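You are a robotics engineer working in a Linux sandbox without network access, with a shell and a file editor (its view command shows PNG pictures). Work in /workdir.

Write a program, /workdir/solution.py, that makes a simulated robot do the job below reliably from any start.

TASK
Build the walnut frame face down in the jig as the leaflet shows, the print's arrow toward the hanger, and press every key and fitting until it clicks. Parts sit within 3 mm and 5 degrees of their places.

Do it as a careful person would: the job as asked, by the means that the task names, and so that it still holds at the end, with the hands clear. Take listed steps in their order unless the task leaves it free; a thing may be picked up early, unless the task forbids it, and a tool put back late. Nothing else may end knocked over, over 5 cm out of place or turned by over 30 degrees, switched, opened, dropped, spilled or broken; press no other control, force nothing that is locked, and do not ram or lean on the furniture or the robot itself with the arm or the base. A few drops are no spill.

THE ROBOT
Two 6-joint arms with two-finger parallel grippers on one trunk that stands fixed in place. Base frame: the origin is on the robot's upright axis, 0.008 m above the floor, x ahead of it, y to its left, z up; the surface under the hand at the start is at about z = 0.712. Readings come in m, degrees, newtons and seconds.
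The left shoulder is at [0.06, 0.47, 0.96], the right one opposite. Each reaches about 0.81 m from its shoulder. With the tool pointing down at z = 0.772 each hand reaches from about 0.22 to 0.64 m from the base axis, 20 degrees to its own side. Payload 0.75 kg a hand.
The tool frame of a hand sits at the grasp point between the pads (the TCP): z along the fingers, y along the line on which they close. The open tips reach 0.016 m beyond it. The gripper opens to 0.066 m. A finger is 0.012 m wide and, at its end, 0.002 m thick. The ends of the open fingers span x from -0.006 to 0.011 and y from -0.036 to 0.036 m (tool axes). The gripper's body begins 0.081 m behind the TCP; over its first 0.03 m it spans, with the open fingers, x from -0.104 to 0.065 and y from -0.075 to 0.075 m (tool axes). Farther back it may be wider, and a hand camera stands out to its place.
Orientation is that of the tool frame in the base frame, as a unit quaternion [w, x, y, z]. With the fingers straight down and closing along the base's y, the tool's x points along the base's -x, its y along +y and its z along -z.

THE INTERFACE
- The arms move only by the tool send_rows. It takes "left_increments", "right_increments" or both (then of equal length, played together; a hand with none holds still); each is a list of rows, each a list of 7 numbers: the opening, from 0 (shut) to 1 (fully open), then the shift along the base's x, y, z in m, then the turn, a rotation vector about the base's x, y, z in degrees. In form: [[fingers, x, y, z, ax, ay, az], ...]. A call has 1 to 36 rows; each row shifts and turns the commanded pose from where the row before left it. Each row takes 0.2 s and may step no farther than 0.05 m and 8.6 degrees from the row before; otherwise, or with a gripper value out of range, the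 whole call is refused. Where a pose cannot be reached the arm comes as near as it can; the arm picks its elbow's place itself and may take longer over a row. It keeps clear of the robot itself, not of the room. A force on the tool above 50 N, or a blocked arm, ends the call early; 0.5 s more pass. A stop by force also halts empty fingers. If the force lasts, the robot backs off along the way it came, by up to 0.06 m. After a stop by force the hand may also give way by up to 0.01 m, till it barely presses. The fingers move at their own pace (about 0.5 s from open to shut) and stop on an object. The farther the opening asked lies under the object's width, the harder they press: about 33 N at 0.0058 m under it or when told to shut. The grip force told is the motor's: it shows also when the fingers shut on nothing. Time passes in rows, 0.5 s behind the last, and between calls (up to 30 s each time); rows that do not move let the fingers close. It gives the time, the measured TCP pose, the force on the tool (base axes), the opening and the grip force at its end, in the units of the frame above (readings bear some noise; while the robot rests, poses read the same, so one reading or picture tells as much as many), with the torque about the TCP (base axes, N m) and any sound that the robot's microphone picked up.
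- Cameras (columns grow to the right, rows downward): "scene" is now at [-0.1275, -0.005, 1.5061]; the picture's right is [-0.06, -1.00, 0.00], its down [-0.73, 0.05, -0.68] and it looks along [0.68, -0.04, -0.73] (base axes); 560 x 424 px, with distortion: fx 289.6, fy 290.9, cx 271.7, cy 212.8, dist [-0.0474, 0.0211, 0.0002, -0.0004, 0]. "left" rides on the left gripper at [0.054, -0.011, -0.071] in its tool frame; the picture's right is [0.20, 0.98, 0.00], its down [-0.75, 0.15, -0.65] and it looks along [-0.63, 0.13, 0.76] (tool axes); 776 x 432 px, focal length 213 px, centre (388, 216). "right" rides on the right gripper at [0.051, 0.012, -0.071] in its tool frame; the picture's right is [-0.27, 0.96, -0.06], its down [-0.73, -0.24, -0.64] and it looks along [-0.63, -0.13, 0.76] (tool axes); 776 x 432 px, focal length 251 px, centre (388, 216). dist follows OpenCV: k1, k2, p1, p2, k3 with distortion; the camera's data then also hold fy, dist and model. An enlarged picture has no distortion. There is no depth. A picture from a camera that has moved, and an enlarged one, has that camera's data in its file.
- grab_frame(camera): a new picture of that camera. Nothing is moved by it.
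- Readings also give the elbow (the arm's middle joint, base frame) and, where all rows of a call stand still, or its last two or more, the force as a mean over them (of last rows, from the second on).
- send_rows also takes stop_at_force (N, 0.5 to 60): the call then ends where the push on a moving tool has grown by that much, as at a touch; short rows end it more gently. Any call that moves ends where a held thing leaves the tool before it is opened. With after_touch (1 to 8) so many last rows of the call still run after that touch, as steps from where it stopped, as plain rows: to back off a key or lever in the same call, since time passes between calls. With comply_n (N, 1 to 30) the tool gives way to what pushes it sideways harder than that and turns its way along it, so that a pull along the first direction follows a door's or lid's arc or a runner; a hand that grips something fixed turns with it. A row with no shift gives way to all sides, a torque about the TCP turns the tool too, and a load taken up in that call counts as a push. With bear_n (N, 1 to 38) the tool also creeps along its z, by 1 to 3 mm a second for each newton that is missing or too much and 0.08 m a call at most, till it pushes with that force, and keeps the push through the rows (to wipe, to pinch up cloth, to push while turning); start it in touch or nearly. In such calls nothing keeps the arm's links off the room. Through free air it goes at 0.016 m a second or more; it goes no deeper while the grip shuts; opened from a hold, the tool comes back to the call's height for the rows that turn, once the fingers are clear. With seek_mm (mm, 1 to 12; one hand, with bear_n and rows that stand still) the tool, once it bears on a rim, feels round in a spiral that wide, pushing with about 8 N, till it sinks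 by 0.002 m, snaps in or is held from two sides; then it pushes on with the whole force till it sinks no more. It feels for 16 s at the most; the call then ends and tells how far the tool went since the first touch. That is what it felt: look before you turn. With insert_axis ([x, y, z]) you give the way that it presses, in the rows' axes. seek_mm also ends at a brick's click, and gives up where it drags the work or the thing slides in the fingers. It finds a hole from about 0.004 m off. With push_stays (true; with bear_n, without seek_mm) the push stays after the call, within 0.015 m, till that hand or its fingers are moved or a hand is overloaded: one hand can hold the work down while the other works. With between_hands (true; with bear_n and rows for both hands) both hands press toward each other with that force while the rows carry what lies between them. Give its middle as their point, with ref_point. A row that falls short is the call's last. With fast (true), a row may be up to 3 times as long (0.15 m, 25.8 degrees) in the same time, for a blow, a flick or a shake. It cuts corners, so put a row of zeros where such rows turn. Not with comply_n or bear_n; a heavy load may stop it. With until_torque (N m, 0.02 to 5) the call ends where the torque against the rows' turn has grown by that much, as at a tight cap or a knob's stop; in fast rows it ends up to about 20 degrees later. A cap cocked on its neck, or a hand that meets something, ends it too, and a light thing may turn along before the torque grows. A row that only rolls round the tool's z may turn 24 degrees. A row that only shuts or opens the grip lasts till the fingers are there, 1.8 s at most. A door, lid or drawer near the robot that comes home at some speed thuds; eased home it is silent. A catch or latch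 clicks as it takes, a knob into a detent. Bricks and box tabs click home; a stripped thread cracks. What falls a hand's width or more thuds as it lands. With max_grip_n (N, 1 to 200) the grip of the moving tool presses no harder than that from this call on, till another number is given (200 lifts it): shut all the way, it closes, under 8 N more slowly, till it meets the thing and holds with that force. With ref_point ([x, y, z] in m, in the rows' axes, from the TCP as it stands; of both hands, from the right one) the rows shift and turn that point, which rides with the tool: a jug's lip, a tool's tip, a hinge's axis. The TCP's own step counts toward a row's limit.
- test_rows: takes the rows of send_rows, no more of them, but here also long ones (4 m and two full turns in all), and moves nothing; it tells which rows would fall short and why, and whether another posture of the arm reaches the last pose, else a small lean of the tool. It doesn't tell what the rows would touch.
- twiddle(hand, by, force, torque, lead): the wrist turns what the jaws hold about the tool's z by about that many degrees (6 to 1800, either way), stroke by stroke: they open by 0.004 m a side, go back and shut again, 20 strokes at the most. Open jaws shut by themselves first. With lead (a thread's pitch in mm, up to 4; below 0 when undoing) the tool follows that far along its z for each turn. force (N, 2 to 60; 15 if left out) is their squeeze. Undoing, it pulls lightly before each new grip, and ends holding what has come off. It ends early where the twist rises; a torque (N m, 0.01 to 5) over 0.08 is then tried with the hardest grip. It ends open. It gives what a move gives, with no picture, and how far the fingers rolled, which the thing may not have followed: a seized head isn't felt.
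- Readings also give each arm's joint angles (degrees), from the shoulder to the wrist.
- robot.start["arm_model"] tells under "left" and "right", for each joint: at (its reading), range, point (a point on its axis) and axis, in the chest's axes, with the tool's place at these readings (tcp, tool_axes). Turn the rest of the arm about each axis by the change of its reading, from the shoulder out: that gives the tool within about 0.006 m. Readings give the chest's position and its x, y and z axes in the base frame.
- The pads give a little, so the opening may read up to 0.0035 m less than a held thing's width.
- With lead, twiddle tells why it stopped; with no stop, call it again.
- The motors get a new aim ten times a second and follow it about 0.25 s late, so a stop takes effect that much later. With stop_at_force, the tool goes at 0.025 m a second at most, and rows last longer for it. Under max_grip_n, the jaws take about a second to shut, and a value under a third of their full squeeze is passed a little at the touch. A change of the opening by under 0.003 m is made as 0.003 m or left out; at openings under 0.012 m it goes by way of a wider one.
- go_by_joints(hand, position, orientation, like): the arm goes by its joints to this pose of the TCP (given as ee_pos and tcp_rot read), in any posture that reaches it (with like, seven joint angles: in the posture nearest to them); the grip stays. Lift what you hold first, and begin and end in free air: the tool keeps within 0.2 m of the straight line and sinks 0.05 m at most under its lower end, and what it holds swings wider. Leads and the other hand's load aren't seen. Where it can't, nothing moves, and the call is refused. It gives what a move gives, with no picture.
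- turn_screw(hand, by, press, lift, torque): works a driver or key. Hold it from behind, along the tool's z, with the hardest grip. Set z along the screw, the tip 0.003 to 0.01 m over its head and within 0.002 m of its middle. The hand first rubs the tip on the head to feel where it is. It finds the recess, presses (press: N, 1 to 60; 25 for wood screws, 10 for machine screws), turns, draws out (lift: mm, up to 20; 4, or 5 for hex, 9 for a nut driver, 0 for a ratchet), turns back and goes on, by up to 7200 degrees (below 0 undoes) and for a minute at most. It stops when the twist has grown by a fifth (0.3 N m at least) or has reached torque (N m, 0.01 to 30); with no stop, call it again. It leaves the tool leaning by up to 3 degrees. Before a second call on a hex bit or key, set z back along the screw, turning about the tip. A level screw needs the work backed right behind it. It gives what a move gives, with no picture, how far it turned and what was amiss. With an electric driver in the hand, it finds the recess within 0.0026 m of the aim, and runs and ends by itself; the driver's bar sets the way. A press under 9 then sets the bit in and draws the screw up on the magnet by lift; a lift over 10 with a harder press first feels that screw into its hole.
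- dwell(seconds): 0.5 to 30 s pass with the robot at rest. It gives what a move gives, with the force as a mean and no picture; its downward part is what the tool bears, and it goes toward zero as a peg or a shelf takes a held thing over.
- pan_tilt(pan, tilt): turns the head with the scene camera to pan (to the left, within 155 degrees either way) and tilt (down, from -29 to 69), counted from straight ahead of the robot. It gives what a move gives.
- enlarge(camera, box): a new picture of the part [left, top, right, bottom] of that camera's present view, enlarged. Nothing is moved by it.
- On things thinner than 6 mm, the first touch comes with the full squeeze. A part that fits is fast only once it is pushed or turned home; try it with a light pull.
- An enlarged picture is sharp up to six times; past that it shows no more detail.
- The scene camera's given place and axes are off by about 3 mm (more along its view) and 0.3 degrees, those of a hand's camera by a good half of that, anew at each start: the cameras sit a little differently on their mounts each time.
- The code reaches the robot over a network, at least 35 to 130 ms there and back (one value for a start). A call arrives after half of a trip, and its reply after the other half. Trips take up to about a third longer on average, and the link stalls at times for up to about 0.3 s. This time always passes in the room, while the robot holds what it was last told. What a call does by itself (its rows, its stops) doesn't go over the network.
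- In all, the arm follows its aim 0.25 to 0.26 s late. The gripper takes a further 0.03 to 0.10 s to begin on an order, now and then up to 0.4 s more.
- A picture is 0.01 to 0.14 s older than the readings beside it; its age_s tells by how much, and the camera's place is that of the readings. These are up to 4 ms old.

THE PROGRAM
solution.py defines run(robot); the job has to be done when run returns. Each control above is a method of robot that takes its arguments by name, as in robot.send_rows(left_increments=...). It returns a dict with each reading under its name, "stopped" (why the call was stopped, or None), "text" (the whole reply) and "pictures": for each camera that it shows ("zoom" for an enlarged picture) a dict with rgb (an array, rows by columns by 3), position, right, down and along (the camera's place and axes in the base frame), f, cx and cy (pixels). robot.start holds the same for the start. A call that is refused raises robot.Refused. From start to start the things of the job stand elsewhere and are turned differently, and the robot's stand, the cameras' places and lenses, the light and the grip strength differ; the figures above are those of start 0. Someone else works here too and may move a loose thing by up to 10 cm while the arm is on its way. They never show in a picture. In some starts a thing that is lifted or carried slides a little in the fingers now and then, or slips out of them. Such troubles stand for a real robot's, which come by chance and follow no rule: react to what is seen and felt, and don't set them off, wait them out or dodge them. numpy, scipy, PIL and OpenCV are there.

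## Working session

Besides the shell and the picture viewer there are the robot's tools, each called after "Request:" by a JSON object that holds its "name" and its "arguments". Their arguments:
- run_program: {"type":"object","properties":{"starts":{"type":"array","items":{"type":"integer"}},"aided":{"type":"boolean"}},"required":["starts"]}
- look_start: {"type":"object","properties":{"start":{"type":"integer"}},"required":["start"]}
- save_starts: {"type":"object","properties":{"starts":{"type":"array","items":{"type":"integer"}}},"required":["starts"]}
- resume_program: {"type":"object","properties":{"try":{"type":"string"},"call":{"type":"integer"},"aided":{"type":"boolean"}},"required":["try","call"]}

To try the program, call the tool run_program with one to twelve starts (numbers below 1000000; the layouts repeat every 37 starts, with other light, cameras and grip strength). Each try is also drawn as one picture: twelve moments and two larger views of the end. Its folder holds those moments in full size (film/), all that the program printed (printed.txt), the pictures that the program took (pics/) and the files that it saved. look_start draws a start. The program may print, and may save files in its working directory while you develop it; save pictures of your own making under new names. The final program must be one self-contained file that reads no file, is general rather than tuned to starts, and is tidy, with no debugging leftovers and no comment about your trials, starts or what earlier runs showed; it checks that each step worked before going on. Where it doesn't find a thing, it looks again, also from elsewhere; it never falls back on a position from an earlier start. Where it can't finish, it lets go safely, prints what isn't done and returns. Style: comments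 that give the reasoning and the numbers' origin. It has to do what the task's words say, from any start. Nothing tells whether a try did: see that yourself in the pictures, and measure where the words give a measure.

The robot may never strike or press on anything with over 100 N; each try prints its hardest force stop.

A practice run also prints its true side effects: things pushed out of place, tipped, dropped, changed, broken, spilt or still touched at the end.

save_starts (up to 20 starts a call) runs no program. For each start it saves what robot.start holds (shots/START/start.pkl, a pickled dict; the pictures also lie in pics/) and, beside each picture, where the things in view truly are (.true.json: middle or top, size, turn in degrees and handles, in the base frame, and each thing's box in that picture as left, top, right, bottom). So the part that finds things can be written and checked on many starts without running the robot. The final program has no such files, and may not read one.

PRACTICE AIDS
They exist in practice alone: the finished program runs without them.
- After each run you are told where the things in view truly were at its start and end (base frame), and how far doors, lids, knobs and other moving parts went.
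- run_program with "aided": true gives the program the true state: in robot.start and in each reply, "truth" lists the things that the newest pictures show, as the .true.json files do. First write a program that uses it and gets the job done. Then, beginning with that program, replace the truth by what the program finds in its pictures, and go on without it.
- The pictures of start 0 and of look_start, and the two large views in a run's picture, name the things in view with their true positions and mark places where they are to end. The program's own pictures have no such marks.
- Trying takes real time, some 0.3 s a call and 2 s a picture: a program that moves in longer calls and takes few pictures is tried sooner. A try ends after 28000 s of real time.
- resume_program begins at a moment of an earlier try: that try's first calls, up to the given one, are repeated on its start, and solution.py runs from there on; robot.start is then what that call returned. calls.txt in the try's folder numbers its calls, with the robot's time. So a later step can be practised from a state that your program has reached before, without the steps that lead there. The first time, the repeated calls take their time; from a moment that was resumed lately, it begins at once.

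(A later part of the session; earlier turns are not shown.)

```bash
cd /workdir && sed -n 1,470p src/80_job.py
```

```text
# ---------------------------------------------------------------------------------------------
# The job.
# ---------------------------------------------------------------------------------------------

# The way out of a slot, leaning back a little, since a rising hand lags toward the robot.
LIFT = np.array([(2.5, 0, 4), (3, 0, 12), (4, 0, 26)]) * MM
# How a part may have moved between the fingers: along the tool's x and z, and about its y.
IN_HAND = np.diag([1.5 * MM, 0.3 * MM, 1.5 * MM, 1 * DEG, 2 * DEG, 0.7 * DEG])


class Worker:
    def __init__(self, robot):
        self.link, self.bench = Link(robot), Bench()
        self.arms = self.left, self.right = [Arm(self.link, self.bench, side) for side in ("left", "right")]
        self.lens = robot.start["pictures"]["scene"]
        self.frame = {}         # the mouldings in the jig, by the number of their side
        self.mounted = []       # all parts that are in their places
        self.chosen = self.source = None    # the part in work, and where it was last taken from
        self.astray = None      # a part that was lost, and the arm that lost it
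        self.shunned = []       # parts that no hand could get at
        self.sheet_way = ()     # the stances planned for the sheet in work
        self.eye = None         # the true pose of the head's camera

    def overview(self):
        """The whole bench from the head, in eight enlarged tiles, with both arms out of the way."""
        for arm in self.arms:
            arm.park()
        lens = self.lens
        centre, half = np.array([lens["cx"], lens["cy"]]), lens["f"] * np.array([0.2, 0.15])
        middles = [centre + lens["f"] * np.array([u, v]) for v in (-0.12, 0.14) for u in (-0.51, -0.17, 0.17, 0.51)]
        return stitched([self.link.picture("scene", np.r_[m - half, m + half]) for m in middles])

    def prepare(self):
        self.link.call("pan_tilt", pan=0, tilt=52)
        self.lens = self.link.picture("scene")
        view = self.overview()
        self.bench.survey(view)
        Calibration(self.bench, self.arms).run()
        fit([view], self.bench.bodies, self.bench.of("jig", "rack", *MOULDINGS),
            [([view], spread(15, 15, 0.3, 0.3))], (25, 10, 3))
        self.eye = view.T
        self.review()
        # Parts that the head can't see are looked for now, so that nothing is set down on them.
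        for kind, count in LOOSE.items():
            while len(self.bench.of(kind)) < count and self.search(kind):
                pass

    def review(self):
        """Look over the bench anew, and follow the loose parts that someone has moved."""
        bench, view = self.bench, self.overview()
        view.T = self.eye
        for kind in LOOSE:
            bodies, known = bench.bodies, [b for b in bench.of(kind) if b not in self.mounted]
            bench.bodies = [b for b in bodies if b not in known]
            seen = bench.seek(view, kind, len(known)) if known else []
            bench.bodies = bodies
            while seen:
                old, new = min(itertools.product(known, seen), key=lambda pair: norm(pair[0].middle - pair[1].middle))
                if (0.025 if old.fallen else 0.01) < norm(old.middle - new.middle) < 0.12:
                    note("MOVED", kind, old.middle / MM, new.middle / MM)
                    old.T = new.T
                known.remove(old)
                seen.remove(new)

    # ----- finding and taking a part

    def hold_up(self, arm, view, things, doubt=spread(1.2, 1.2, 0.3, 0.3), reaches=(8, 4, 3)):
        """Fit things, given with their doubts, and with them the tool's true pose, which the arm takes over."""
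        views = view if isinstance(view, list) else [view]
        bodies = self.bench.bodies + arm.riders()
        groups = [(list(key) if isinstance(key, tuple) else [key], leeway) for key, leeway in things.items()]
        found = fit(views, bodies, sum((group for group, _ in groups), [self.bench.jig]),
                    [(views, doubt)] + groups, reaches)
        arm.trim = views[0].T @ inv(arm.chain.tool(arm.joints))
        return found

    def spot(self, arm, part):
        """Look at a part from close by; returns whether it lies about where it was thought to."""
        view = arm.look() if part.kind in MOULDINGS else arm.look(part.middle, part.shape.radius + 0.012)
        before, middle, yaws = part.T, part.middle, (0, 20, -20) if part.kind == "key" else (0,)
        match = self.bench.settle(view, part, 8 * MM, arm.riders(), yaws, spread(4, 0, 0, 8))
        note("  spot", part.kind, round(match, 2))
        if part.fallen and match < 0.9:     # a moulding may have rolled over, and a small part may lean on something
            plain, tries = (match, part.T), []
            if part.kind in MOULDINGS:
                turns = [before[:3, 0] * roll for roll in range(0, 360, 30)]
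            else:
                turns = [0 * EZ] + [rot(EZ * way * DEG) @ EX * lean for way in range(0, 360, 30) for lean in (30, 60, 90)]
            for vector in turns:
                part.T = shift(middle) @ turn(vector * DEG) @ shift(-middle) @ before
                tries.append((self.bench.settle(view, part, 8 * MM, arm.riders(), yaws, spread(4, 3, 10, 8)), part.T))
            best = max(tries, key=lambda t: t[0])
            match, part.T = best if best[0] > match + 0.05 else plain       # more freedom always fits a little better
            note("  spot again", round(best[0], 2), round(tilt_of(best[1]) / DEG), round(tilt_of(before) / DEG))
        if match < ENOUGH - 0.04:
            part.T = before
            return False
        self.hold_up(arm, view, {part: spread(3, 0, 0, 3)})
        if part.kind == "hanger" and part.T[2, 2] > 0.9 and roughness(view, part, 1) > roughness(view, part, -1):
            part.T = part.T @ turn(EZ * math.pi)
        # A round part has nearly the same outline either way up.
        facing = part.T[:3, 2] @ unit(view.camera[:3, 3] - part.middle)
        top = facing > 0
        if part.kind in ROUND and abs(facing) > 0.4 and bore_shows(view, part, part.shape.high[2] * top) == top:
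            part.T = part.T @ flipped(part.shape)
        return True

    def find_again(self, part, arm):
        """Find a part that is not where it was: in the seat it was over, by this hand's camera, or else by the others."""
        seat = self.link.seat
        if seat and seat.kind == part.kind and seat.part not in self.mounted:
            part.T = seat.T @ shift(seat.depth * EZ)
            arm = self.hover(part)[0]
            if self.seen_at(seat, arm, part):
                return
        self.bench.bodies.remove(part)
        view = arm.look_sharply()
        self.hold_up(arm, view, {})
        found = self.bench.seek(view, part.kind, 1, arm.riders(), fallen=True) or self.search(part.kind, fallen=True)
        snap(view, self.bench.bodies + arm.riders(), found); note("AGAIN", [(f.middle / MM, tilt_of(f.T) / DEG) for f in found])
        if not found:
            raise Trouble(f"a {part.kind} is no longer where it was")
        part.T, part.hand, part.fallen = found[0].T, None, True
        self.bench.bodies[self.bench.bodies.index(found[0])] = part

    def search(self, kind, fallen=False):
        """Find one more part of this kind: from the head, or else from the hands, first where the head can't see."""
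        bench, view = self.bench, self.overview()
        view.T = self.eye
        found = bench.seek(view, kind, 1, (), fallen)
        x, y = np.meshgrid(np.arange(-0.23, 0.27, 0.012), np.arange(-0.46, 0.5, 0.012))
        grid = apply(bench.jig.T, np.c_[x.ravel(), y.ravel(), np.full(x.size, -0.01)])
        bare = np.min([b.distance(grid) for b in bench.bodies], 0) > 0.012
        bare &= np.min([norm(grid[:, :2] - arm.shoulder[:2]) for arm in self.arms], 0) < 0.73
        bare &= (x.ravel() < 0.12) | (np.abs(apply(inv(bench.of("leaflet")[0].T), grid)[:, 1]) > 0.22)

        def shows(view, riders=(), limit=9):
            uv = view.project(grid)
            some = np.flatnonzero(view.inside(uv, 20) & (norm(grid - view.camera[:3, 3]) < limit))
            seen = np.zeros(len(grid), np.uint8)
            seen[some] = view.cast([*bench.bodies, bench.deck, *riders], uv[some])[0] == 9
            return bare & (cv2.erode((seen | ~bare).reshape(x.shape), np.ones((2, 2))).ravel() > 0)

        wanted, vantages = np.where(shows(view), 0.03, 1.0), []
        for arm, azimuth, lean, roll in itertools.product(() if found else self.arms,
                                                          range(0, 61, 12), (10, 35), (-135, -90, 90, 135)):
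            heading = -arm.sign * azimuth
            over = (arm.shoulder + rot(EZ * heading * DEG) @ EX * (0.3 + lean / 90)) * (1, 1, 0) + EZ * (bench.table + 0.19)
            T = arm.within_reach(pose(tool_axes(heading, lean, roll), over))
            if arm.room(arm.reach(T)) > 0.025:
                vantages.append((shows(View(arm.lens, T, arm.mount, arm.side), arm.riders(), 0.42), arm, T))
        for _ in range(0 if found else 6):
            seen, arm, T = max(vantages, key=lambda vantage: vantage[0] @ wanted)
            wanted[seen] *= 0.01
            self.other(arm).park()
            arm.travel(T, WIDEST)
            view = arm.look_sharply()
            fit([view], bench.bodies + arm.riders(), bench.of("jig", "rack"),
                [([view], spread(3, 3, 0.5, 0.5))], (15, 6, 3))
            found = bench.seek(view, kind, 1, arm.riders(), fallen)
            snap(view, bench.bodies + arm.riders(), bench.bodies)
            if found:
                break
        note("found", kind, [f.middle / MM for f in found])
        return found

    def take(self, part, how):
        """Close the fingers on the part; returns False if it turns out to lie otherwise than planned."""
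        part.T = how.place
        arm, relative = how.arm, inv(part.T) @ how.T
        self.other(arm).park()
        over = apply(part.T, part.shape.corners)[:, 2].max() - apply(how.T, TIP)[2]
        arm.travel(shift(EZ * (over + 0.022)) @ how.T, how.span + 0.012 + 2.5 * how.play)
        if not self.spot(arm, part):
            self.astray = part, arm
            raise Trouble(f"a {part.kind} is no longer where it was")
        if part.kind in ROUND and part.T[:3, 2] @ how.place[:3, 2] > 0.9:       # its spin does not matter
            part.T[:3, :3] = rot(cross(how.place[:3, 2], part.T[:3, 2])) @ how.place[:3, :3]
        if norm(difference(part.T, how.place)[3:]) > 15 * DEG:
            return False
        arm.opening = how.span + 2 * how.play
        goal = part.T @ relative
        arm.straight(shift(EZ * (over + 8 * MM)) @ goal)
        miss = arm.lower_to(goal, tries=3)
        if norm(miss[:2]) > 3.5 * MM or miss[2] < -3 * MM:
            raise Trouble(f"the fingers did not get around the {part.kind}")
        width = arm.grip(0)
        fits = -4 * MM < width - how.grasp.width < 2 * MM
        if not 4 * MM < width < max(0.018, how.grasp.width + 6 * MM):
            arm.grip(max(width, how.span) + 2 * how.play)
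        else:       # also one that is caught by its corners: that will be set down again
            # The fingers have centred and squared the part between them.
            inside, pinch = inv(arm.pose) @ part.T, apply(how.grasp.T, TIP)
            across = how.grasp.T[:3, 1]
            axis = EX if abs(across[2]) > 0.5 else EZ       # one that lies along the pads
            seen = unit(inside[:3, :3] @ axis * (1, 0, 1))
            R = np.c_[cross(EY, seen), EY, seen] @ np.c_[cross(across, axis), across, axis].T
            self.bench.bodies.remove(part)
            part.T, part.hand, arm.held = pose(R, apply(inside, pinch) * (1, 0, 1) - R @ pinch), arm.side, part
            self.source = arm.pose @ part.T
        if not fits:
            raise Trouble(f"the fingers closed to {width / MM:.0f} mm on the {part.kind}")
        return True

    def other(self, arm):
        return self.right if arm is self.left else self.left

    def let_go(self, arm, play=4 * MM):
        part = arm.held
        part.T, part.hand, arm.held = arm.pose @ part.T, None, None
        self.bench.bodies.append(part)
        arm.grip(arm.width + 3 * MM + 2 * play)

    def carry(self, arm, place, height):
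        """Bring the load to this height above place."""
        arm.travel(shift(height * EZ) @ place @ inv(arm.held.T))

    def check_hold(self, arm, view, place):
        """Find how the load sits, where it may have slid or turned between the pads by more than a fit can follow.
        Returns whether it is seen there, and can still be brought to place."""
        part, bodies, tries = arm.held, self.bench.bodies + arm.riders(), []
        planned, pixels = part.T, view.f / norm(TIP - arm.mount[:3, 3])

        def fitted(T):
            part.T = T
            share, count = [fit([view], bodies, [part], [([part], IN_HAND)], (max(8, pixels * 2 * MM), 4, 3))[part]
                            for _ in range(2)][1]
            return share * count / (count + 3), part.T

        best = fitted(planned)
        slips = itertools.product((-8, -4, 0, 4, 8), range(-12, 10, 3), range(-30, 31, 10))
        for x, z, tilt in slips if best[0] < 0.75 else ():
            part.T = shift(TIP + np.array([x, 0, z]) * MM) @ turn(EY * tilt * DEG) @ shift(-TIP) @ planned
            score = slide(view, [Edges(view, part, bodies, 6)], pixels * MM, max(1, round(pixels * 0.7 * MM)))[1]
            tries.append((score, part.T))
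        for _, T in sorted(tries, key=lambda t: -t[0])[:8]:
            match, T = fitted(T)
            best = max(best, (match - 0.08, T), key=lambda b: b[0])
        match, part.T = best
        off = difference(part.T @ inv(planned) @ shift(TIP), shift(TIP))
        note("  hold", round(match, 2), len(tries), tw(off))
        if match < 0.4 or norm(off[3:]) > 12 * DEG:
            return False
        return bool((norm(off[:3]) < 2.5 * MM and norm(off[3:]) < 5 * DEG) or as_held(arm, [(0, place)]))

    def set_down(self, arm, place, on_anything=False):
        part = arm.held
        self.carry(arm, place, 0.015)
        steady = self.check_hold(arm, arm.look(), place)
        arm.straight(place @ inv(part.T), -2 * EZ, 0.008)
        high = arm.miss(place @ inv(part.T), TIP)[2] < -9 * MM
        if high and not on_anything:
            raise Trouble(f"something lies where the {part.kind} was to be set down")
        self.let_go(arm)
        part.T, part.fallen = shift((part.T - place)[:3, 3] * (1, 1, 0)) @ place, part.fallen or high or not steady
        if part.kind in MOULDINGS and abs(arm.pose[2, 1]) > 0.7:
            # It is being righted, and tips over its lowest edge as the finger is drawn out from under it.
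            edge = part.shape.corners[apply(part.T, part.shape.corners)[:, 2].argmin()]
            part.T = part.T @ shift(edge) @ turn(-EX * wrap(roll_of(part), 90 * DEG)) @ shift(-edge)
            on_jig = self.bench.jig.distance([part.middle * (1, 1, 0) + EZ * self.bench.table])[0] < MM
            part.T[2, 3] += (self.bench.jig.T[2, 3] if on_jig else self.bench.table) - apply(part.T, edge)[2]
            arm.through([arm.pose @ shift(-0.03 * EZ)])

    def plan_leg(self, part, places):
        """The next leg of the part's way. Sheets that leave the hand no room are first slid along their slots."""
        bench, standing = self.bench, [s for s in self.bench.of(*SHEETS) if s not in self.mounted]
        best, slid, poses = next_leg(self.arms, part, places), None, [s.T for s in standing]
        if part.kind == "key" and standing and (best[0] == math.inf or best[1].cramp > 1):
            # At 50 mm aside, a sheet's middle is still 25 mm inside the rack.
            for (goals, extra), aside in itertools.product(((places, 3), (free_spots(bench, part), 40)),
                                                           bench.mm(-50, 50, 0)):
                for sheet in standing:
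                    sheet.T = bench.sheet_in_slot(sheet.kind, aside).T
                leg = next_leg(self.arms, part, goals) if best[0] > extra else best
                if leg[0] + extra < best[0]:
                    best, slid = (leg[0] + extra, *leg[1:3], leg[3] and goals is places), aside
            for sheet, T in zip(standing, poses):
                sheet.T = T
        if best[0] == math.inf:
            self.shunned.append(part)
            raise Trouble(f"no hand can bring the {part.kind} to its place")
        for sheet in standing if slid is not None else ():
            self.slide_sheet(sheet, slid)
        return best[1:]

    def fetch(self, part, places):
        """Take the part in a grasp in which it can be put at one of its places; returns the arm and that pose."""
        for _ in range(7):
            taking, leaving, arrives = self.plan_leg(part, places)
            if self.take(part, taking):
                if arrives:
                    return taking.arm, leaving.place
                self.set_down(taking.arm, leaving.place)
        raise Trouble(f"the {part.kind} could not be taken the right way")

    # ----- step 2: the mouldings

    def lay_moulding(self, side):
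        """The stops leave it about 1 mm all round, less than the arm can aim for, so it is rubbed into place."""
        bench, seat, part = self.bench, self.bench.sides()[side], self.choose("short" if side % 2 else "long")
        edge = shift(bench.mm(0, DIM["width"], 0))
        # Where the arms are too short for the far one, it is set down rolled back, or short of its place.
        places = [(angle / 4 + short / 5, seat @ edge @ shift(short * MM * EY) @ turn(-EX * angle * DEG) @ inv(edge))
                  for angle in (0, 8, 16) for short in (0, 10, 20)]
        arm, place = self.fetch(part, places if side == 0 else places[:1])
        # A long one comes down inside its place, clear of the stops; a short one outside, clear of the long ones.
        along, aside = seat[:3, 0], seat[:3, 1] * (4 * MM if part.kind == "long" else -2.5 * MM)
        self.carry(arm, shift(aside) @ place, bench.mm(DIM["stop_z" if part.kind == "long" else "height"]) + 0.012)
        view = arm.look()
        if not self.check_hold(arm, view, place):
            raise Trouble("a moulding has shifted in the fingers")
        self.hold_up(arm, view, {part: IN_HAND, **{m: spread(0.7, 0, 0, 0.3) for m in self.frame.values()}})
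        arm.lower_to(shift(aside + EZ * (bench.mm(DIM["stop_z"]) + 4 * MM)) @ place @ inv(part.T), tries=0)
        if part.kind == "short":
            arm.straight(shift(EZ * bench.mm(DIM["stop_z"] - 2)) @ place @ inv(part.T), -EZ)
        for swing in (0, 3, 4.5, 6):
            goal, point = place @ inv(part.T), apply(part.T, bench.mm(0, 15, 0))
            if swing:
                miss = arm.miss(goal, point)[:3] + (0.5 * aside if part.kind == "long" else seat[:3, 1] * swing * 0.3 * MM)
                arm.rub([miss + along * k * swing * MM for k in (0.5, 1, 0, -1, 0)], 3, point)
            if arm.miss(goal, point)[2] > -bench.mm(DIM["stop_z"] - 2.5) or (part.kind == "long" and not swing):
                arm.straight(shift(0.5 * aside * (part.kind == "long")) @ goal, -2 * EZ, 0.008)
            self.hold_up(arm, arm.look(), {part: IN_HAND, **{m: spread(0.7, 0, 0, 0.3) for m in self.frame.values()}})
            ends = apply(inv(place) @ arm.pose @ part.T, [part.shape.high * (1, 0, 0), part.shape.high * (-1, 0, 0)])
            note("ends", ends[:, 2] / MM, tw(arm.miss(place @ inv(part.T), point)), arm.reading("force"))
            if ends[:, 2].max() < 6 * MM:
                break
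        else:
            raise Trouble("a moulding did not go down between the stops")
        goal = place @ inv(part.T)
        arm.straight(shift(-0.4 * aside * (part.kind == "long")) @ goal, -EZ)
        note("final", tw(arm.miss(goal, point)), arm.reading("force"))
        self.let_go(arm)
        part.T = seat @ shift(EY * (apply(inv(seat) @ part.T, edge[:3, 3]) - edge[:3, 3])[1])
        for pushes_left in (3, 2, 1, 0):
            arm.rise(0.05)
            view = arm.look()
            bench.settle(view, part, 0.02, arm.riders(), (0, 3, -3, 6, -6), spread(4, 0, 0, 2))
            part.T = part.T @ shift(-EX * (inv(seat) @ part.T)[0, 3])       # so wide a search can slip lengthwise
            self.hold_up(arm, view, {part: spread(2.5, 0, 0, 1.2),
                                     **{m: spread(0.7, 0, 0, 0.3) for m in self.frame.values()}})
            inward = apply(inv(seat) @ part.T, [part.shape.high * (k, 0, 0) for k in (1, -1)])[:, 1]
            note("inward", inward / MM)
            if part.kind == "short" or inward.max() < 1.5 * MM or not pushes_left:
                break
            # Pushed at its middle, it goes out until both its ends are at the stops.
            arm = self.shove(part, *(apply(seat @ edge, (0, y, 2 * MM)) for y in (inward.mean(), -3 * MM)))
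            part.T = seat
        off = difference(part.T, seat)
        note("LAID", tw(off))
        if norm(off[:2]) > 3.5 * MM or abs(off[5]) > 2 * DEG:
            raise Trouble(f"a moulding lies {norm(off[:2]) / MM:.0f} mm and {abs(off[5]) / DEG:.0f} degrees off its place")
        self.frame[side] = part
        self.mounted.append(part)

    # ----- steps 3, 8 and 9: keys and fittings

    def close_look(self, arm, part, seat):
        """Measure a part against its seat; returns the part's pose in the seat's frame, and the match."""
        things = {body: spread(0.7, 0.2 * (body.kind == "backing"), 0, 0.3) for body in seat.bodies}
        views = [arm.look(), arm.look(apply(seat.T, EZ * (seat.depth + 5 * MM)), part.shape.radius + 0.015)]
        free, yaw = IN_HAND if part.hand else spread(1, 3, 3, 2), yaw_of(inv(seat.T) @ part.T)
        tries = [(self.hold_up(arm, views, {part: free, **things})[part][0], part.T)]
        if not part.hand and tries[0][0] < 0.8:     # one that was let go may have stuck at any height
            for height in np.arange(0, seat.depth + MM, 2 * MM):
                part.T = seat.T @ flat(0, 0, height, yaw)
                share = fit(views, self.bench.bodies + arm.riders(), [part], [([part], free)], (6, 4, 3))[part][0]
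                tries.append((share, part.T))
        match, part.T = max(tries, key=lambda t: t[0])
        note("  tries", np.round([t[0] for t in tries], 2), round(standout(views[1], part, self.bench.bodies + arm.riders())[1], 2), part.kind) if not part.hand else 0
        return inv(seat.T) @ (arm.pose @ part.T if part.hand else part.T), match

    def seen_at(self, seat, arm, part):
        """Whether a part that was let go shows at its seat. It counts as mounted only if it has also gone in."""
        there, match = self.close_look(arm, part, seat)
        note("  AT", there[:3, 3] / MM, tilt_of(there) / DEG)
        needed = 0.76 if part.kind == "key" else 0.45       # an empty socket has a key's outline too
        seen = match > needed and norm(there[:2, 3]) < 3 * MM
        seat.part, self.mounted = part, [p for p in self.mounted if p is not part]
        if seen and there[2, 3] < seat.depth - 1.5 * MM:
            self.mounted.append(part)
        return seen

    def confirm(self, seat, arm, part):
        if not self.seen_at(seat, arm, part):
            self.astray = part, arm
        if part not in self.mounted:
            raise Trouble(f"the {part.kind} is not in its seat")

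    def insert(self, seat):
        """Start a key in its socket, or a fitting on its studs, and let it drop."""
        if seat.part in self.mounted:
            return
        part, started = self.choose(seat.kind), shift(EZ * (seat.depth - 3 * MM))
        # Where the hand lacks room or reach, the seat's clearance lets the part start at a slant.
        slants = [(0, 0)] + list(itertools.product((6, 11), range(0, 360, 90)))
        arm, place = self.fetch(part, [(angle, seat.T @ started @ turn(rot(EZ * way * DEG) @ EX * angle * DEG))
                                       for angle, way in slants])
        started = inv(seat.T) @ place
        self.carry(arm, place, 0.015)
        if not self.check_hold(arm, arm.look(apply(arm.pose, TIP), part.shape.radius + 0.02), place):
            raise Trouble(f"the {part.kind} has shifted in the fingers")
        self.link.seat = seat
        self.close_look(arm, part, seat)
        arm.lower_to(shift(6 * MM * EZ) @ seat.T @ started @ inv(part.T), part.T[:3, 3], MM)
        self.close_look(arm, part, seat)
        arm.straight(seat.T @ started @ inv(part.T), -0.5 * EZ, 0.003)
        depths, swings = [seat.depth - self.close_look(arm, part, seat)[0][2, 3]], [1.5, 2.5, 3.5, 4.5, 5.5, 3]
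        # It is rubbed round in widening rings, and in a narrow one where it has begun to sink. Its depth is measured
        # only to about 2 mm, so a part that seems barely in must have been seen to sink, or stay so through all rings.
        while swings and (len(depths) == 1 or depths[-1] < np.clip(min(depths) + 3 * MM, 2 * MM, 3.5 * MM)):
            miss = arm.miss(seat.T @ started @ inv(part.T), part.T[:3, 3])[:3] * (1, 1, 0)
            sinking = depths[-1] > max(depths[:-1], default=math.inf) + MM
            middle, radius, force = (miss / 3, 1.5, 3.5) if sinking else (miss, swings.pop(0), 2)
            ring = [middle + rot(EZ * k * 30 * DEG) @ unit(miss) * radius * MM for k in range(13)]
            arm.rub(ring + [middle], force, part.T[:3, 3])
            depths.append(seat.depth - self.close_look(arm, part, seat)[0][2, 3])
        note("  DEPTHS", part.kind, np.round(np.array(depths) / MM, 1), arm.reading("force"))
        if depths[-1] < 2 * MM:
            raise Trouble(f"the {part.kind} did not go into its seat")
        self.let_go(arm)
        arm.rise(0.02)
        part.T = seat.T @ flat(0, 0, 2 * MM, yaw_of(started))
        self.confirm(seat, arm, part)

    def press_stance(self, spot, part, stroke=0 * EX):
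        """The arm and the tool's pose that put a corner of the shut fingertips on a spot, leaning no more than needed,
        and from which the arm can go on by the stroke."""
        options = []
        for arm, lean, aside, roll in itertools.product(self.arms, (12, 22, 30, 37, 43, 48, 52),
                                                        (0, 15, -15, 30, -30), (0, 20, -20)):
            out = spot - arm.shoulder
            R = tool_axes(math.atan2(out[1], out[0]) / DEG + aside, lean, roll)
            T = pose(R, spot - R @ CORNER)
            q = arm.reach(T)
            if q is not None and arm.reach(shift(stroke) @ T) is not None:
                # A hard push puts the shoulder's command 6 degrees beyond where it stands.
                cost = (lean + abs(aside) + abs(roll)) / 20 + max(0, (q[1] - arm.chain.high[1]) / DEG + 9)
                options.append((cost + self.bench.snagged(T) / 4, arm, T, q))
        for _, arm, T, q in sorted(options, key=lambda option: option[0]):
            hand = hand_at(shift(3 * MM * EZ) @ T, 0)
            if self.bench.room([hand], [part]) > MM and arm.forearm_room(arm.chain.links(q)[1]) > 5 * MM:
                return arm, T
        raise Trouble(f"no fingertip can get at the {part.kind}")

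    def shove(self, part, start, end):
        """Push a part with the shut fingertips, so that the point of its side at start comes to end; returns the arm."""
        way = unit(end - start)
        arm, T = self.press_stance(start - 0.016 * way, part, end - start + 0.016 * way)
        # The tips are 10 mm wide, and it is their foremost end that touches.
        lead = max(0, T[:3, 0] @ way * -0.01) + 1.5 * MM
        self.other(arm).park()
        arm.travel(shift(0.03 * EZ) @ T, 0)
        self.hold_up(arm, arm.look(), {})
        arm.lower_to(T, CORNER, 3 * MM)
        arm.through([shift(end - start + (0.016 - lead - back) * way) @ T for back in (0, 8 * MM)])
        return arm

    def hover(self, part):
        """Bring a hand over the part, with a view between its fingers; returns the arm and its pose for pressing."""
        arm, T = self.press_stance(apply(part.T, part.shape.high * EZ), part)
        self.other(arm).park()
        arm.travel(shift(0.018 * EZ) @ T, 0.03)
        return arm, T

    def press(self, seat):
        """Press a part home, harder and harder, until it clicks."""
        self.insert(seat)
```

```bash
cd /workdir && cat src/60_bench.py
```

```text
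# ---------------------------------------------------------------------------------------------
# The bench: what is known of it, and how things are found on it.
# ---------------------------------------------------------------------------------------------

LOOSE = {"long": 2, "short": 2, "hanger": 1, "key": 4, "button": 4, "buffer": 2}
SHEETS = ["pane", "mount", "print", "backing"]      # in the order of the leaflet's steps 4 to 7
MOULDINGS, ROUND = ("long", "short"), ("button", "buffer")
# How each material differs from the table's top, which cancels a camera's gain and colour cast:
# the ranges of log brightness, red - green and yellow - blue.
RANGES = {"table": ((-0.75, 0.3), (-0.06, 0.06), (-0.09, 0.09)),
          "ply": ((-0.15, 0.8), (0.15, 0.48), (0.2, 0.58)),
          "ply in any light": ((-1.2, 0.8), (0.15, 0.48), (0.2, 0.58)),
          "walnut": ((-1.2, 0.1), (0.22, 0.68), (0.08, 0.55)),
          "brass": ((-1.2, 1.0), (0.03, 0.65), (0.52, 2.5)),
          "black": ((-2.5, -0.27), (-0.02, 0.26), (-0.2, 0.12)),
          "white": ((0.12, 1.3), (-0.02, 0.28), (-0.2, 0.14))}
# For each kind: its material, and the height (mm) and outline by which it is sought from above.
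STAMPS = {"jig": ("ply", DIM["plate_z"], box((-120, 120), (-145, 145), (0,))[[0, 1, 3, 2], :2]),
          "leaflet": ("white", 0, [(0, -210), (12, -210), (12, 210), (0, 210)]),
          "long": ("walnut", 24, [(-114, 0), (114, 0), (90, 24), (-90, 24)]),
          "short": ("walnut", 24, [(-89, 0), (89, 0), (65, 24), (-65, 24)]),
          "hanger": ("brass", 9, [(-22, -6), (22, -6), (22, 6), (-22, 6)]),
          "key": ("brass", 7, lathe([(8, 0)])[:, :2]),
          "button": ("black", 6, lathe([(13, 0)])[:, :2]),
          "buffer": ("white", 12, lathe([(7, 0)])[:, :2])}
ENOUGH = 0.72       # the match that a part must reach; a corner of some larger thing can get two thirds
# The other faces that a part can fall on, as turns in degrees.
FACES = {"key": ((90, 0, 0), (0, 90, 0)), "button": ((90, 0, 0),), "buffer": ((90, 0, 0), (180, 0, 0)),
         "hanger": ((90, 0, 0), (-90, 0, 0), (180, 0, 0)),
         **dict.fromkeys(MOULDINGS, ((90, 0, 0), (-90, 0, 0), (-116, 0, 0), (155, 0, 0)))}
UPRIGHT = (0, 0, 0)


def resting(shape, face):
    """The pose in which a shape lies on this face, with its middle over the origin."""
    T = turn(np.radians(face))
    return shift(-np.r_[apply(T, shape.centre)[:2], apply(T, shape.corners)[:, 2].min()]) @ T


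def like(looks, material, table):
    low, high = np.array(RANGES[material]).T
    step = (looks - table) / (0.36, 1, 1)
    return ((step > low) & (step < high)).all(-1)


class Chart:
    """A view redrawn from straight above, true for things at one height."""

    def __init__(self, view, middle, half, z, cell=1.5 * MM):
        self.cell = cell
        x, y = np.meshgrid(*[np.arange(m - h, m + h, cell) for m, h in zip(middle, half)])
        self.points = np.dstack([x, y, np.full_like(x, z)])
        uv = np.clip(view.project(self.points), -1, 9999)
        self.seen = view.inside(uv)
        self.looks = opponent(cv2.blur(view.sample(uv), (3, 3)))

    def like(self, material, table):
        return (like(self.looks, material, table) & self.seen).astype(np.float32)

    def matches(self, likeness, outline, yaws, count, wanted=lambda x, y, yaw: True):
        """Where the outline is filled and a band around it is not: (score, x, y, yaw), best first."""
        r = int(norm(outline).max() / self.cell) + 6
        best, turned = np.full(likeness.shape, -1.0), np.zeros(likeness.shape)
        for yaw in yaws:
            inside = np.zeros((2 * r + 1, 2 * r + 1), np.float32)
            corners = outline @ rot(EZ * yaw)[:2, :2].T / self.cell + r
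            cv2.fillPoly(inside, [np.round(corners * 16).astype(np.int32)], 1, shift=4)
            band = cv2.dilate(inside, np.ones((9, 9))) - cv2.dilate(inside, np.ones((3, 3)))
            score = cv2.filter2D(likeness, -1, inside / inside.sum() - 0.6 * band / band.sum(),
                                 borderType=cv2.BORDER_CONSTANT)
            turned[score > best] = yaw
            best = np.maximum(best, score)
        out = []
        while len(out) < count and best.max() > 0.25:
            at = np.unravel_index(best.argmax(), best.shape)
            if wanted(*self.points[at][:2], turned[at]):
                out.append((best[at], *self.points[at][:2], turned[at]))
            cv2.circle(best, (int(at[1]), int(at[0])), int(0.013 / self.cell), -1, -1)
        return out


class Bench:
    def __init__(self):
        self.scale, self.table = 1.0, 0.72      # both only a first guess, until the arms have measured them
        self.bodies = []
        self.jig = self.rack = None
        self.snags = []     # where a hand stood, or was bound for, when something went wrong
        # The robot's own deck, with the margin that test_rows shows the arms to keep from it.
        self.deck = Body("deck", Shape([Solid(box((0, 0.179), (-0.65, 0.65), (0.79, 0.85)), "unknown")], 0.01), np.eye(4))

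    def make(self, kind, T):
        return Body(kind, make_shape(kind, self.scale), T)

    def of(self, *kinds):
        return [b for b in self.bodies if b.kind in kinds]

    def mm(self, *values):
        """Kit millimetres in metres."""
        return np.array(values, float).squeeze() * self.scale * MM

    def room(self, movers, skip=()):
        """The least room between these bodies and the bench or anything on it."""
        gaps = [apply(m.T, m.shape.corners)[:, 2].min() - self.table for m in movers]
        return min(gaps + [m.gap(b) for m in movers for b in self.bodies + [self.deck] if b not in skip])

    def snagged(self, T):
        """A cost for a tool's pose that is like one that has failed, so that the next try comes from another side."""
        return sum(5 * math.exp(-norm(difference(T, P)[3:]) / (25 * DEG))
                   for P in self.snags if math.dist(T[:3, 3], P[:3, 3]) < 0.035)

    def on_table(self, points, margin=-0.005):
        """The table's near and right edges are 0.235 and 0.47 m from the jig's middle; the kit ends 0.52 m to its left."""
        local = apply(inv(self.jig.T), points)[..., :2]
        return ((local - margin > (-0.235, -0.47)) & (local < (0.33, 0.55))).all(-1)

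    def rescale(self, factor):
        """Make everything larger about the jig's middle."""
        origin = self.jig.T[:3, 3].copy()
        self.scale *= factor
        self.table = origin[2] + factor * (self.table - origin[2])
        for body in self.of("jig", "rack", *LOOSE, *SHEETS):
            body.T = shift((factor - 1) * (body.T[:3, 3] - origin)) @ body.T
            body.shape = make_shape(body.kind, self.scale)

    def table_look(self, view, others=()):
        """The colour of the bare table in this view."""
        chart = Chart(view, (0.47, 0), (0.22, 0.45), self.table, 0.01)
        material = view.cast(self.bodies + list(others), view.project(chart.points.reshape(-1, 3)))[1]
        bare = chart.seen.ravel() & (material == TABLE)
        return np.median(chart.looks.reshape(-1, 3)[bare if bare.sum() > 10 else slice(None)], 0)

    def settle(self, view, body, reach, others, yaws, free, crowded=True):
        """Fit a body that lies within reach of its pose, trying these further yaws. Returns the match: a third of it
        for the edges that show, and two thirds for how the body stands out."""
        bodies = [b for b in self.bodies if b is not body] + [body, *others]
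        middle, T0, tries = body.middle, body.T, []
        pixels = view.f / norm(middle - view.camera[:3, 3])
        for yaw in yaws:
            body.T = shift(middle) @ turn(EZ * yaw * DEG) @ shift(-middle) @ T0
            moves = [slide(view, [Edges(view, body, bodies if crowded or others else [body])],
                           reach * pixels, max(1, round(pixels * 0.7 * MM)))]
            if len(yaws) == 1:
                moves.append(standout(view, body, bodies, reach))
            tries += [(score, shift(view.on_plane(view.project(middle) + move, middle[2]) - middle) @ body.T)
                      for move, score in moves]
        results = []
        for _, body.T in sorted(tries, key=lambda t: -t[0])[:3]:
            share, count = fit([view], bodies, [body], [([body], free)],
                               (max(5, pixels * 3 * MM), max(3, pixels * 1.2 * MM), 3))[body]
            results.append(((share * count / (count + 3) + 2 * standout(view, body, bodies)[1]) / 3, body.T))
        match, body.T = max(results, key=lambda r: r[0])
        return match

    def overlaps(self, body):
        points = apply(body.T, np.r_[body.shape.points, [s.centre for s in body.shape.solids]])
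        return any(b.distance(points).min() < -2.5 * MM or norm(b.middle - body.middle) < 9 * MM for b in self.bodies)

    def shows(self, view, body, others):
        """Whether the body lies on the table, mostly in sight, and has its material's colour where nothing known has it."""
        points = apply(body.T, body.shape.centre + 0.75 * (body.shape.probes - body.shape.centre))
        uv, material = view.project(points), STAMPS[body.kind][0]
        depth, known, _ = view.cast([b for b in self.bodies if b.kind != "pane"] + list(others), uv)
        seen = view.inside(uv) & (depth > view.cast([body], uv)[0])
        alike = like(opponent(view.sample(uv[None]))[0], material, self.table_look(view, others))
        alike &= known != MATERIALS.index(material)
        return self.on_table(points).all() and seen.mean() > 0.45 and alike[seen].mean() > 0.3

    def floor(self, x, y):
        """The height that a fallen thing would lie at here: the highest top of a larger thing within 4 mm."""
        column = np.c_[np.tile((x, y), (110, 1)), self.table + np.arange(110) * 0.5 * MM]
        solid = np.min([b.distance(column) for b in self.of("jig", "rack", *MOULDINGS, *SHEETS)], 0) < 4.25 * MM
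        return (column[solid, 2] - 4 * MM).max(initial=self.table)

    def stamped(self, view, kind, level, others):
        """Where the kind's colour fills its outline, if it lies at this level: poses under its middle."""
        material, height, outline = STAMPS[kind]
        middle = view.T[:2, 3] if view.hand else apply(self.jig.T, (0.05, 0.04, 0))[:2]
        half = (0.35, 0.35) if view.hand else (0.36, 0.56)
        chart, centre = Chart(view, middle, half, level + self.mm(height)), make_shape(kind, self.scale).centre
        table = self.table_look(view, others)
        # A colour that might also be the jig's, in shade, counts half.
        likeness = chart.like(material, table) * (1 - 0.5 * chart.like("ply", table)) * self.on_table(chart.points)
        yaws = {"long": range(0, 360, 4), "short": range(0, 360, 4), "hanger": range(0, 180, 10)}.get(kind, (0,))

        def unknown(x, y, yaw):
            point = apply(flat(x, y, level, yaw), centre)
            known = view.cast([b for b in self.bodies if b.kind != "pane"] + list(others), view.project([point]))[0][0]
            return known > apply(inv(view.camera), point)[2]

        found = chart.matches(likeness, self.mm(*outline), np.radians(yaws), 50, unknown)
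        return [flat(*apply(flat(x, y, level, yaw), centre)[:2], level, yaw) for _, x, y, yaw in found]

    def seek(self, view, kind, count, others=(), fallen=False):
        """Add up to count parts of a kind that show in the view and are not known yet; returns them.
        One that has fallen may lie on any face, and on top of other things."""
        spots, faces, free, scored = self.stamped(view, kind, self.table, others), [UPRIGHT], spread(4, 0.3, 0, 8), []
        shape = make_shape(kind, self.scale)
        if fallen:
            spots = [T for level in np.arange(5) * 0.01 for T in self.stamped(view, kind, self.table + level, others)]
            spots = [shift(rise * EZ) @ T for T in spots
                     for rise in [self.floor(*T[:2, 3]) - T[2, 3]] if abs(rise) < 6 * MM]
            faces, free = [UPRIGHT, *FACES[kind]], spread(4, 0.04 * shape.radius / MM, 4, 8)
        for T, face in itertools.product(spots, faces):
            if not any(score > 0.9 and b.distance([T[:3, 3]])[0] < 3 * MM for score, _, b in scored):
                if kind in (*MOULDINGS, "hanger"):     # the stamp has given its direction, to about 4 degrees
                    yaws = (0, 180) + (4, -4, 176, 184) * bool(view.hand)
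                else:
                    yaws = range(0, 180 if kind == "key" else 360, 15) if kind == "key" or face[0] == 90 else (0,)
                body = self.make(kind, T @ resting(shape, face))
                body.fallen = fallen
                match = self.settle(view, body, 7 * MM, others, yaws, free, fallen)
                # One picture hardly tells a part's height, and most parts lie on the bare table.
                scored.append((match - 0.05 * (T[2, 3] > self.table + 3 * MM), match, body))
        found = []
        for score, match, body in sorted(scored, key=lambda s: -s[0]):
            # A short moulding fills 78 % of a long one's outline.
            sure = score > ENOUGH and (kind != "long" or match > 0.79)
            if sure and len(found) < count and not self.overlaps(body) and self.shows(view, body, others):
                self.bodies.append(body)
                found.append(body)
        return found

    def survey(self, view):
        """Find the jig, the leaflet, the rack with its sheets, and the loose parts in the scene's picture."""
        self.scale, self.bodies = 1.0, []
        table = self.table_look(view)

        def stamp(kind, middle, half, yaws, sizes, bare=0):
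            material, height, outline = STAMPS[kind]
            chart = Chart(view, middle, half, self.table + height * MM, 3 * MM)
            likeness = chart.like(material, table) - bare * chart.like("table", table)
            found = sum((chart.matches(likeness, np.array(outline) * size * MM, np.radians(yaws), 1) for size in sizes), [])
            if not found:
                raise Trouble(f"the {kind} was not seen")
            return [flat(x, y, self.table + height * MM, yaw) for _, x, y, yaw in found]

        jigs = [self.make("jig", T)
                for T in stamp("jig", (0.5, 0), (0.3, 0.4), range(-30, 31, 3), (0.88, 0.94, 1, 1.06, 1.12))]
        shares = [fit([view], [jig], [jig], [([jig], spread(30, 50, 0, 3))], (30, 20, 12, 6, 3))[jig][0] for jig in jigs]
        if max(shares) < 0.6:
            raise Trouble("the jig's edges were not seen")
        self.jig = jigs[np.argmax(shares)]
        # One picture can't tell a larger jig from a nearer one: set it on the table and scale it.
        eye, seen = view.camera[:3, 3], self.jig.T[:3, 3]
        self.scale = (eye[2] - self.table) / (eye[2] - seen[2] + DIM["plate_z"] * MM)
        self.jig = self.make("jig", pose(self.jig.T[:3, :3], eye + (seen - eye) * self.scale))
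        # The leaflet is an A3 board that leans back by 30 degrees; its foot is a white strip behind bare table.
        wedge = np.r_[box((0, 0.15), (-0.21, 0.21), (0,)), box((0.15,), (-0.21, 0.21), (0.26,))]
        foot = stamp("leaflet", apply(self.jig.T, 0.2 * EX), (0.12, 0.35), range(-21, 22), (1,), 2)[0]
        leaflet, tries = Body("leaflet", Shape([Solid(wedge, "white")], 5 * MM), foot), []
        self.bodies = [self.jig, leaflet]
        self.find_rack(view, table)
        for aside in np.linspace(-0.1, 0.1, 11):        # the foot leaves open where along it the board stands
            leaflet.T = foot @ shift(aside * EY)
            share = fit([view], self.bodies, [leaflet], [([leaflet], spread(15, 0, 0, 2))], (24, 10, 4))[leaflet][0]
            tries.append((share, leaflet.T))
        leaflet.T = max(tries, key=lambda t: t[0])[1]
        note("leaflet", np.round([t[0] for t in tries], 2), (inv(foot) @ leaflet.T)[:2, 3] / MM)
        # The next station's label dispenser is built onto the same bench as the jig. This block, 6 mm oversize and
        # with 0.03 m in front for the label, only serves to keep the hands off it.
        block = box((-0.076, 0.069), (0.523, 0.655), (-0.02, 0.063))
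        self.bodies.append(Body("dispenser", Shape([Solid(block, "unknown")], 0.01), self.jig.T))
        for kind, count in LOOSE.items():
            self.seek(view, kind, count)

    def sheet_in_slot(self, kind, aside=0.0, lean=3.2 * DEG):
        """A sheet on its long edge, leaning back against its rail; the backing's studs face the robot."""
        toward = -1 if kind == "backing" else 1
        foot = self.mm((SHEETS.index(kind) - 1.5) * DIM["slot"] - 0.5, 0, DIM["rack_z"]) + aside * EY
        upright = pose(np.c_[EZ, -toward * EY, toward * EX], self.mm(-1.5 * toward, 0, DIM["sheet_x"]))
        return self.make(kind, self.rack.T @ pose(rot(EY * lean), foot) @ upright)

    def hanging(self, kind, aside):
        """Places, with their costs, by which a sheet in the rack is gripped. Where the arm is too short to come
        down upright, it leans, and the sheet hinges between the fingertips."""
        upright, hinge = self.sheet_in_slot(kind, aside, 0).T, shift(self.mm(DIM["sheet_x"] - BITE, 0, DIM["sheet_z"] / 2))
        axis = upright[:3, :3].T @ self.rack.T[:3, 1]
        return [(lean / 2.5, upright @ hinge @ turn(-axis * lean * DEG) @ inv(hinge)) for lean in range(0, 25, 3)]

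    def find_rack(self, view, table):
        """The rack is found by its front rail, which stands clear, and then fitted together with its sheets."""
        chart = Chart(view, (0.5, 0), (0.3, 0.55), self.table + self.mm(12), 3 * MM)
        apart = (self.jig.distance(chart.points.reshape(-1, 3)) > 0.015).reshape(chart.seen.shape)
        rail = self.mm((-8, -75), (8, -75), (8, 75), (-8, 75))
        for _, x, y, yaw in chart.matches(chart.like("ply in any light", table) * apart, rail, [yaw_of(self.jig.T)], 16):
            self.rack = self.make("rack", flat(x, y, self.table, yaw) @ shift(self.mm(66, 0, 0)))
            group = [self.rack] + [self.sheet_in_slot(kind) for kind in SHEETS]
            move, middle = slide(view, [Edges(view, b, group) for b in group], 30)[0], self.rack.middle
            for body in group:
                body.T = shift(view.on_plane(view.project(middle) + move, middle[2]) - middle) @ body.T
            match = fit([view], self.bodies + group, group, [(group, spread(5, 0.5, 0, 1))], (10, 4, 3))
            if np.mean([share for share, _ in match.values()]) > 0.68:      # one slot out of step, up to 0.6 still match
                self.bodies += group
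                return
        raise Trouble("the rack with its four sheets was not seen")

    def sides(self):
        """Where the mouldings belong, going round: far, left, near, right."""
        return [self.jig.T @ turn(EZ * k * 90 * DEG) @ flat(self.mm(DIM["long" if k % 2 else "short"] / 2), 0, 0, 90 * DEG)
                for k in range(4)]
```

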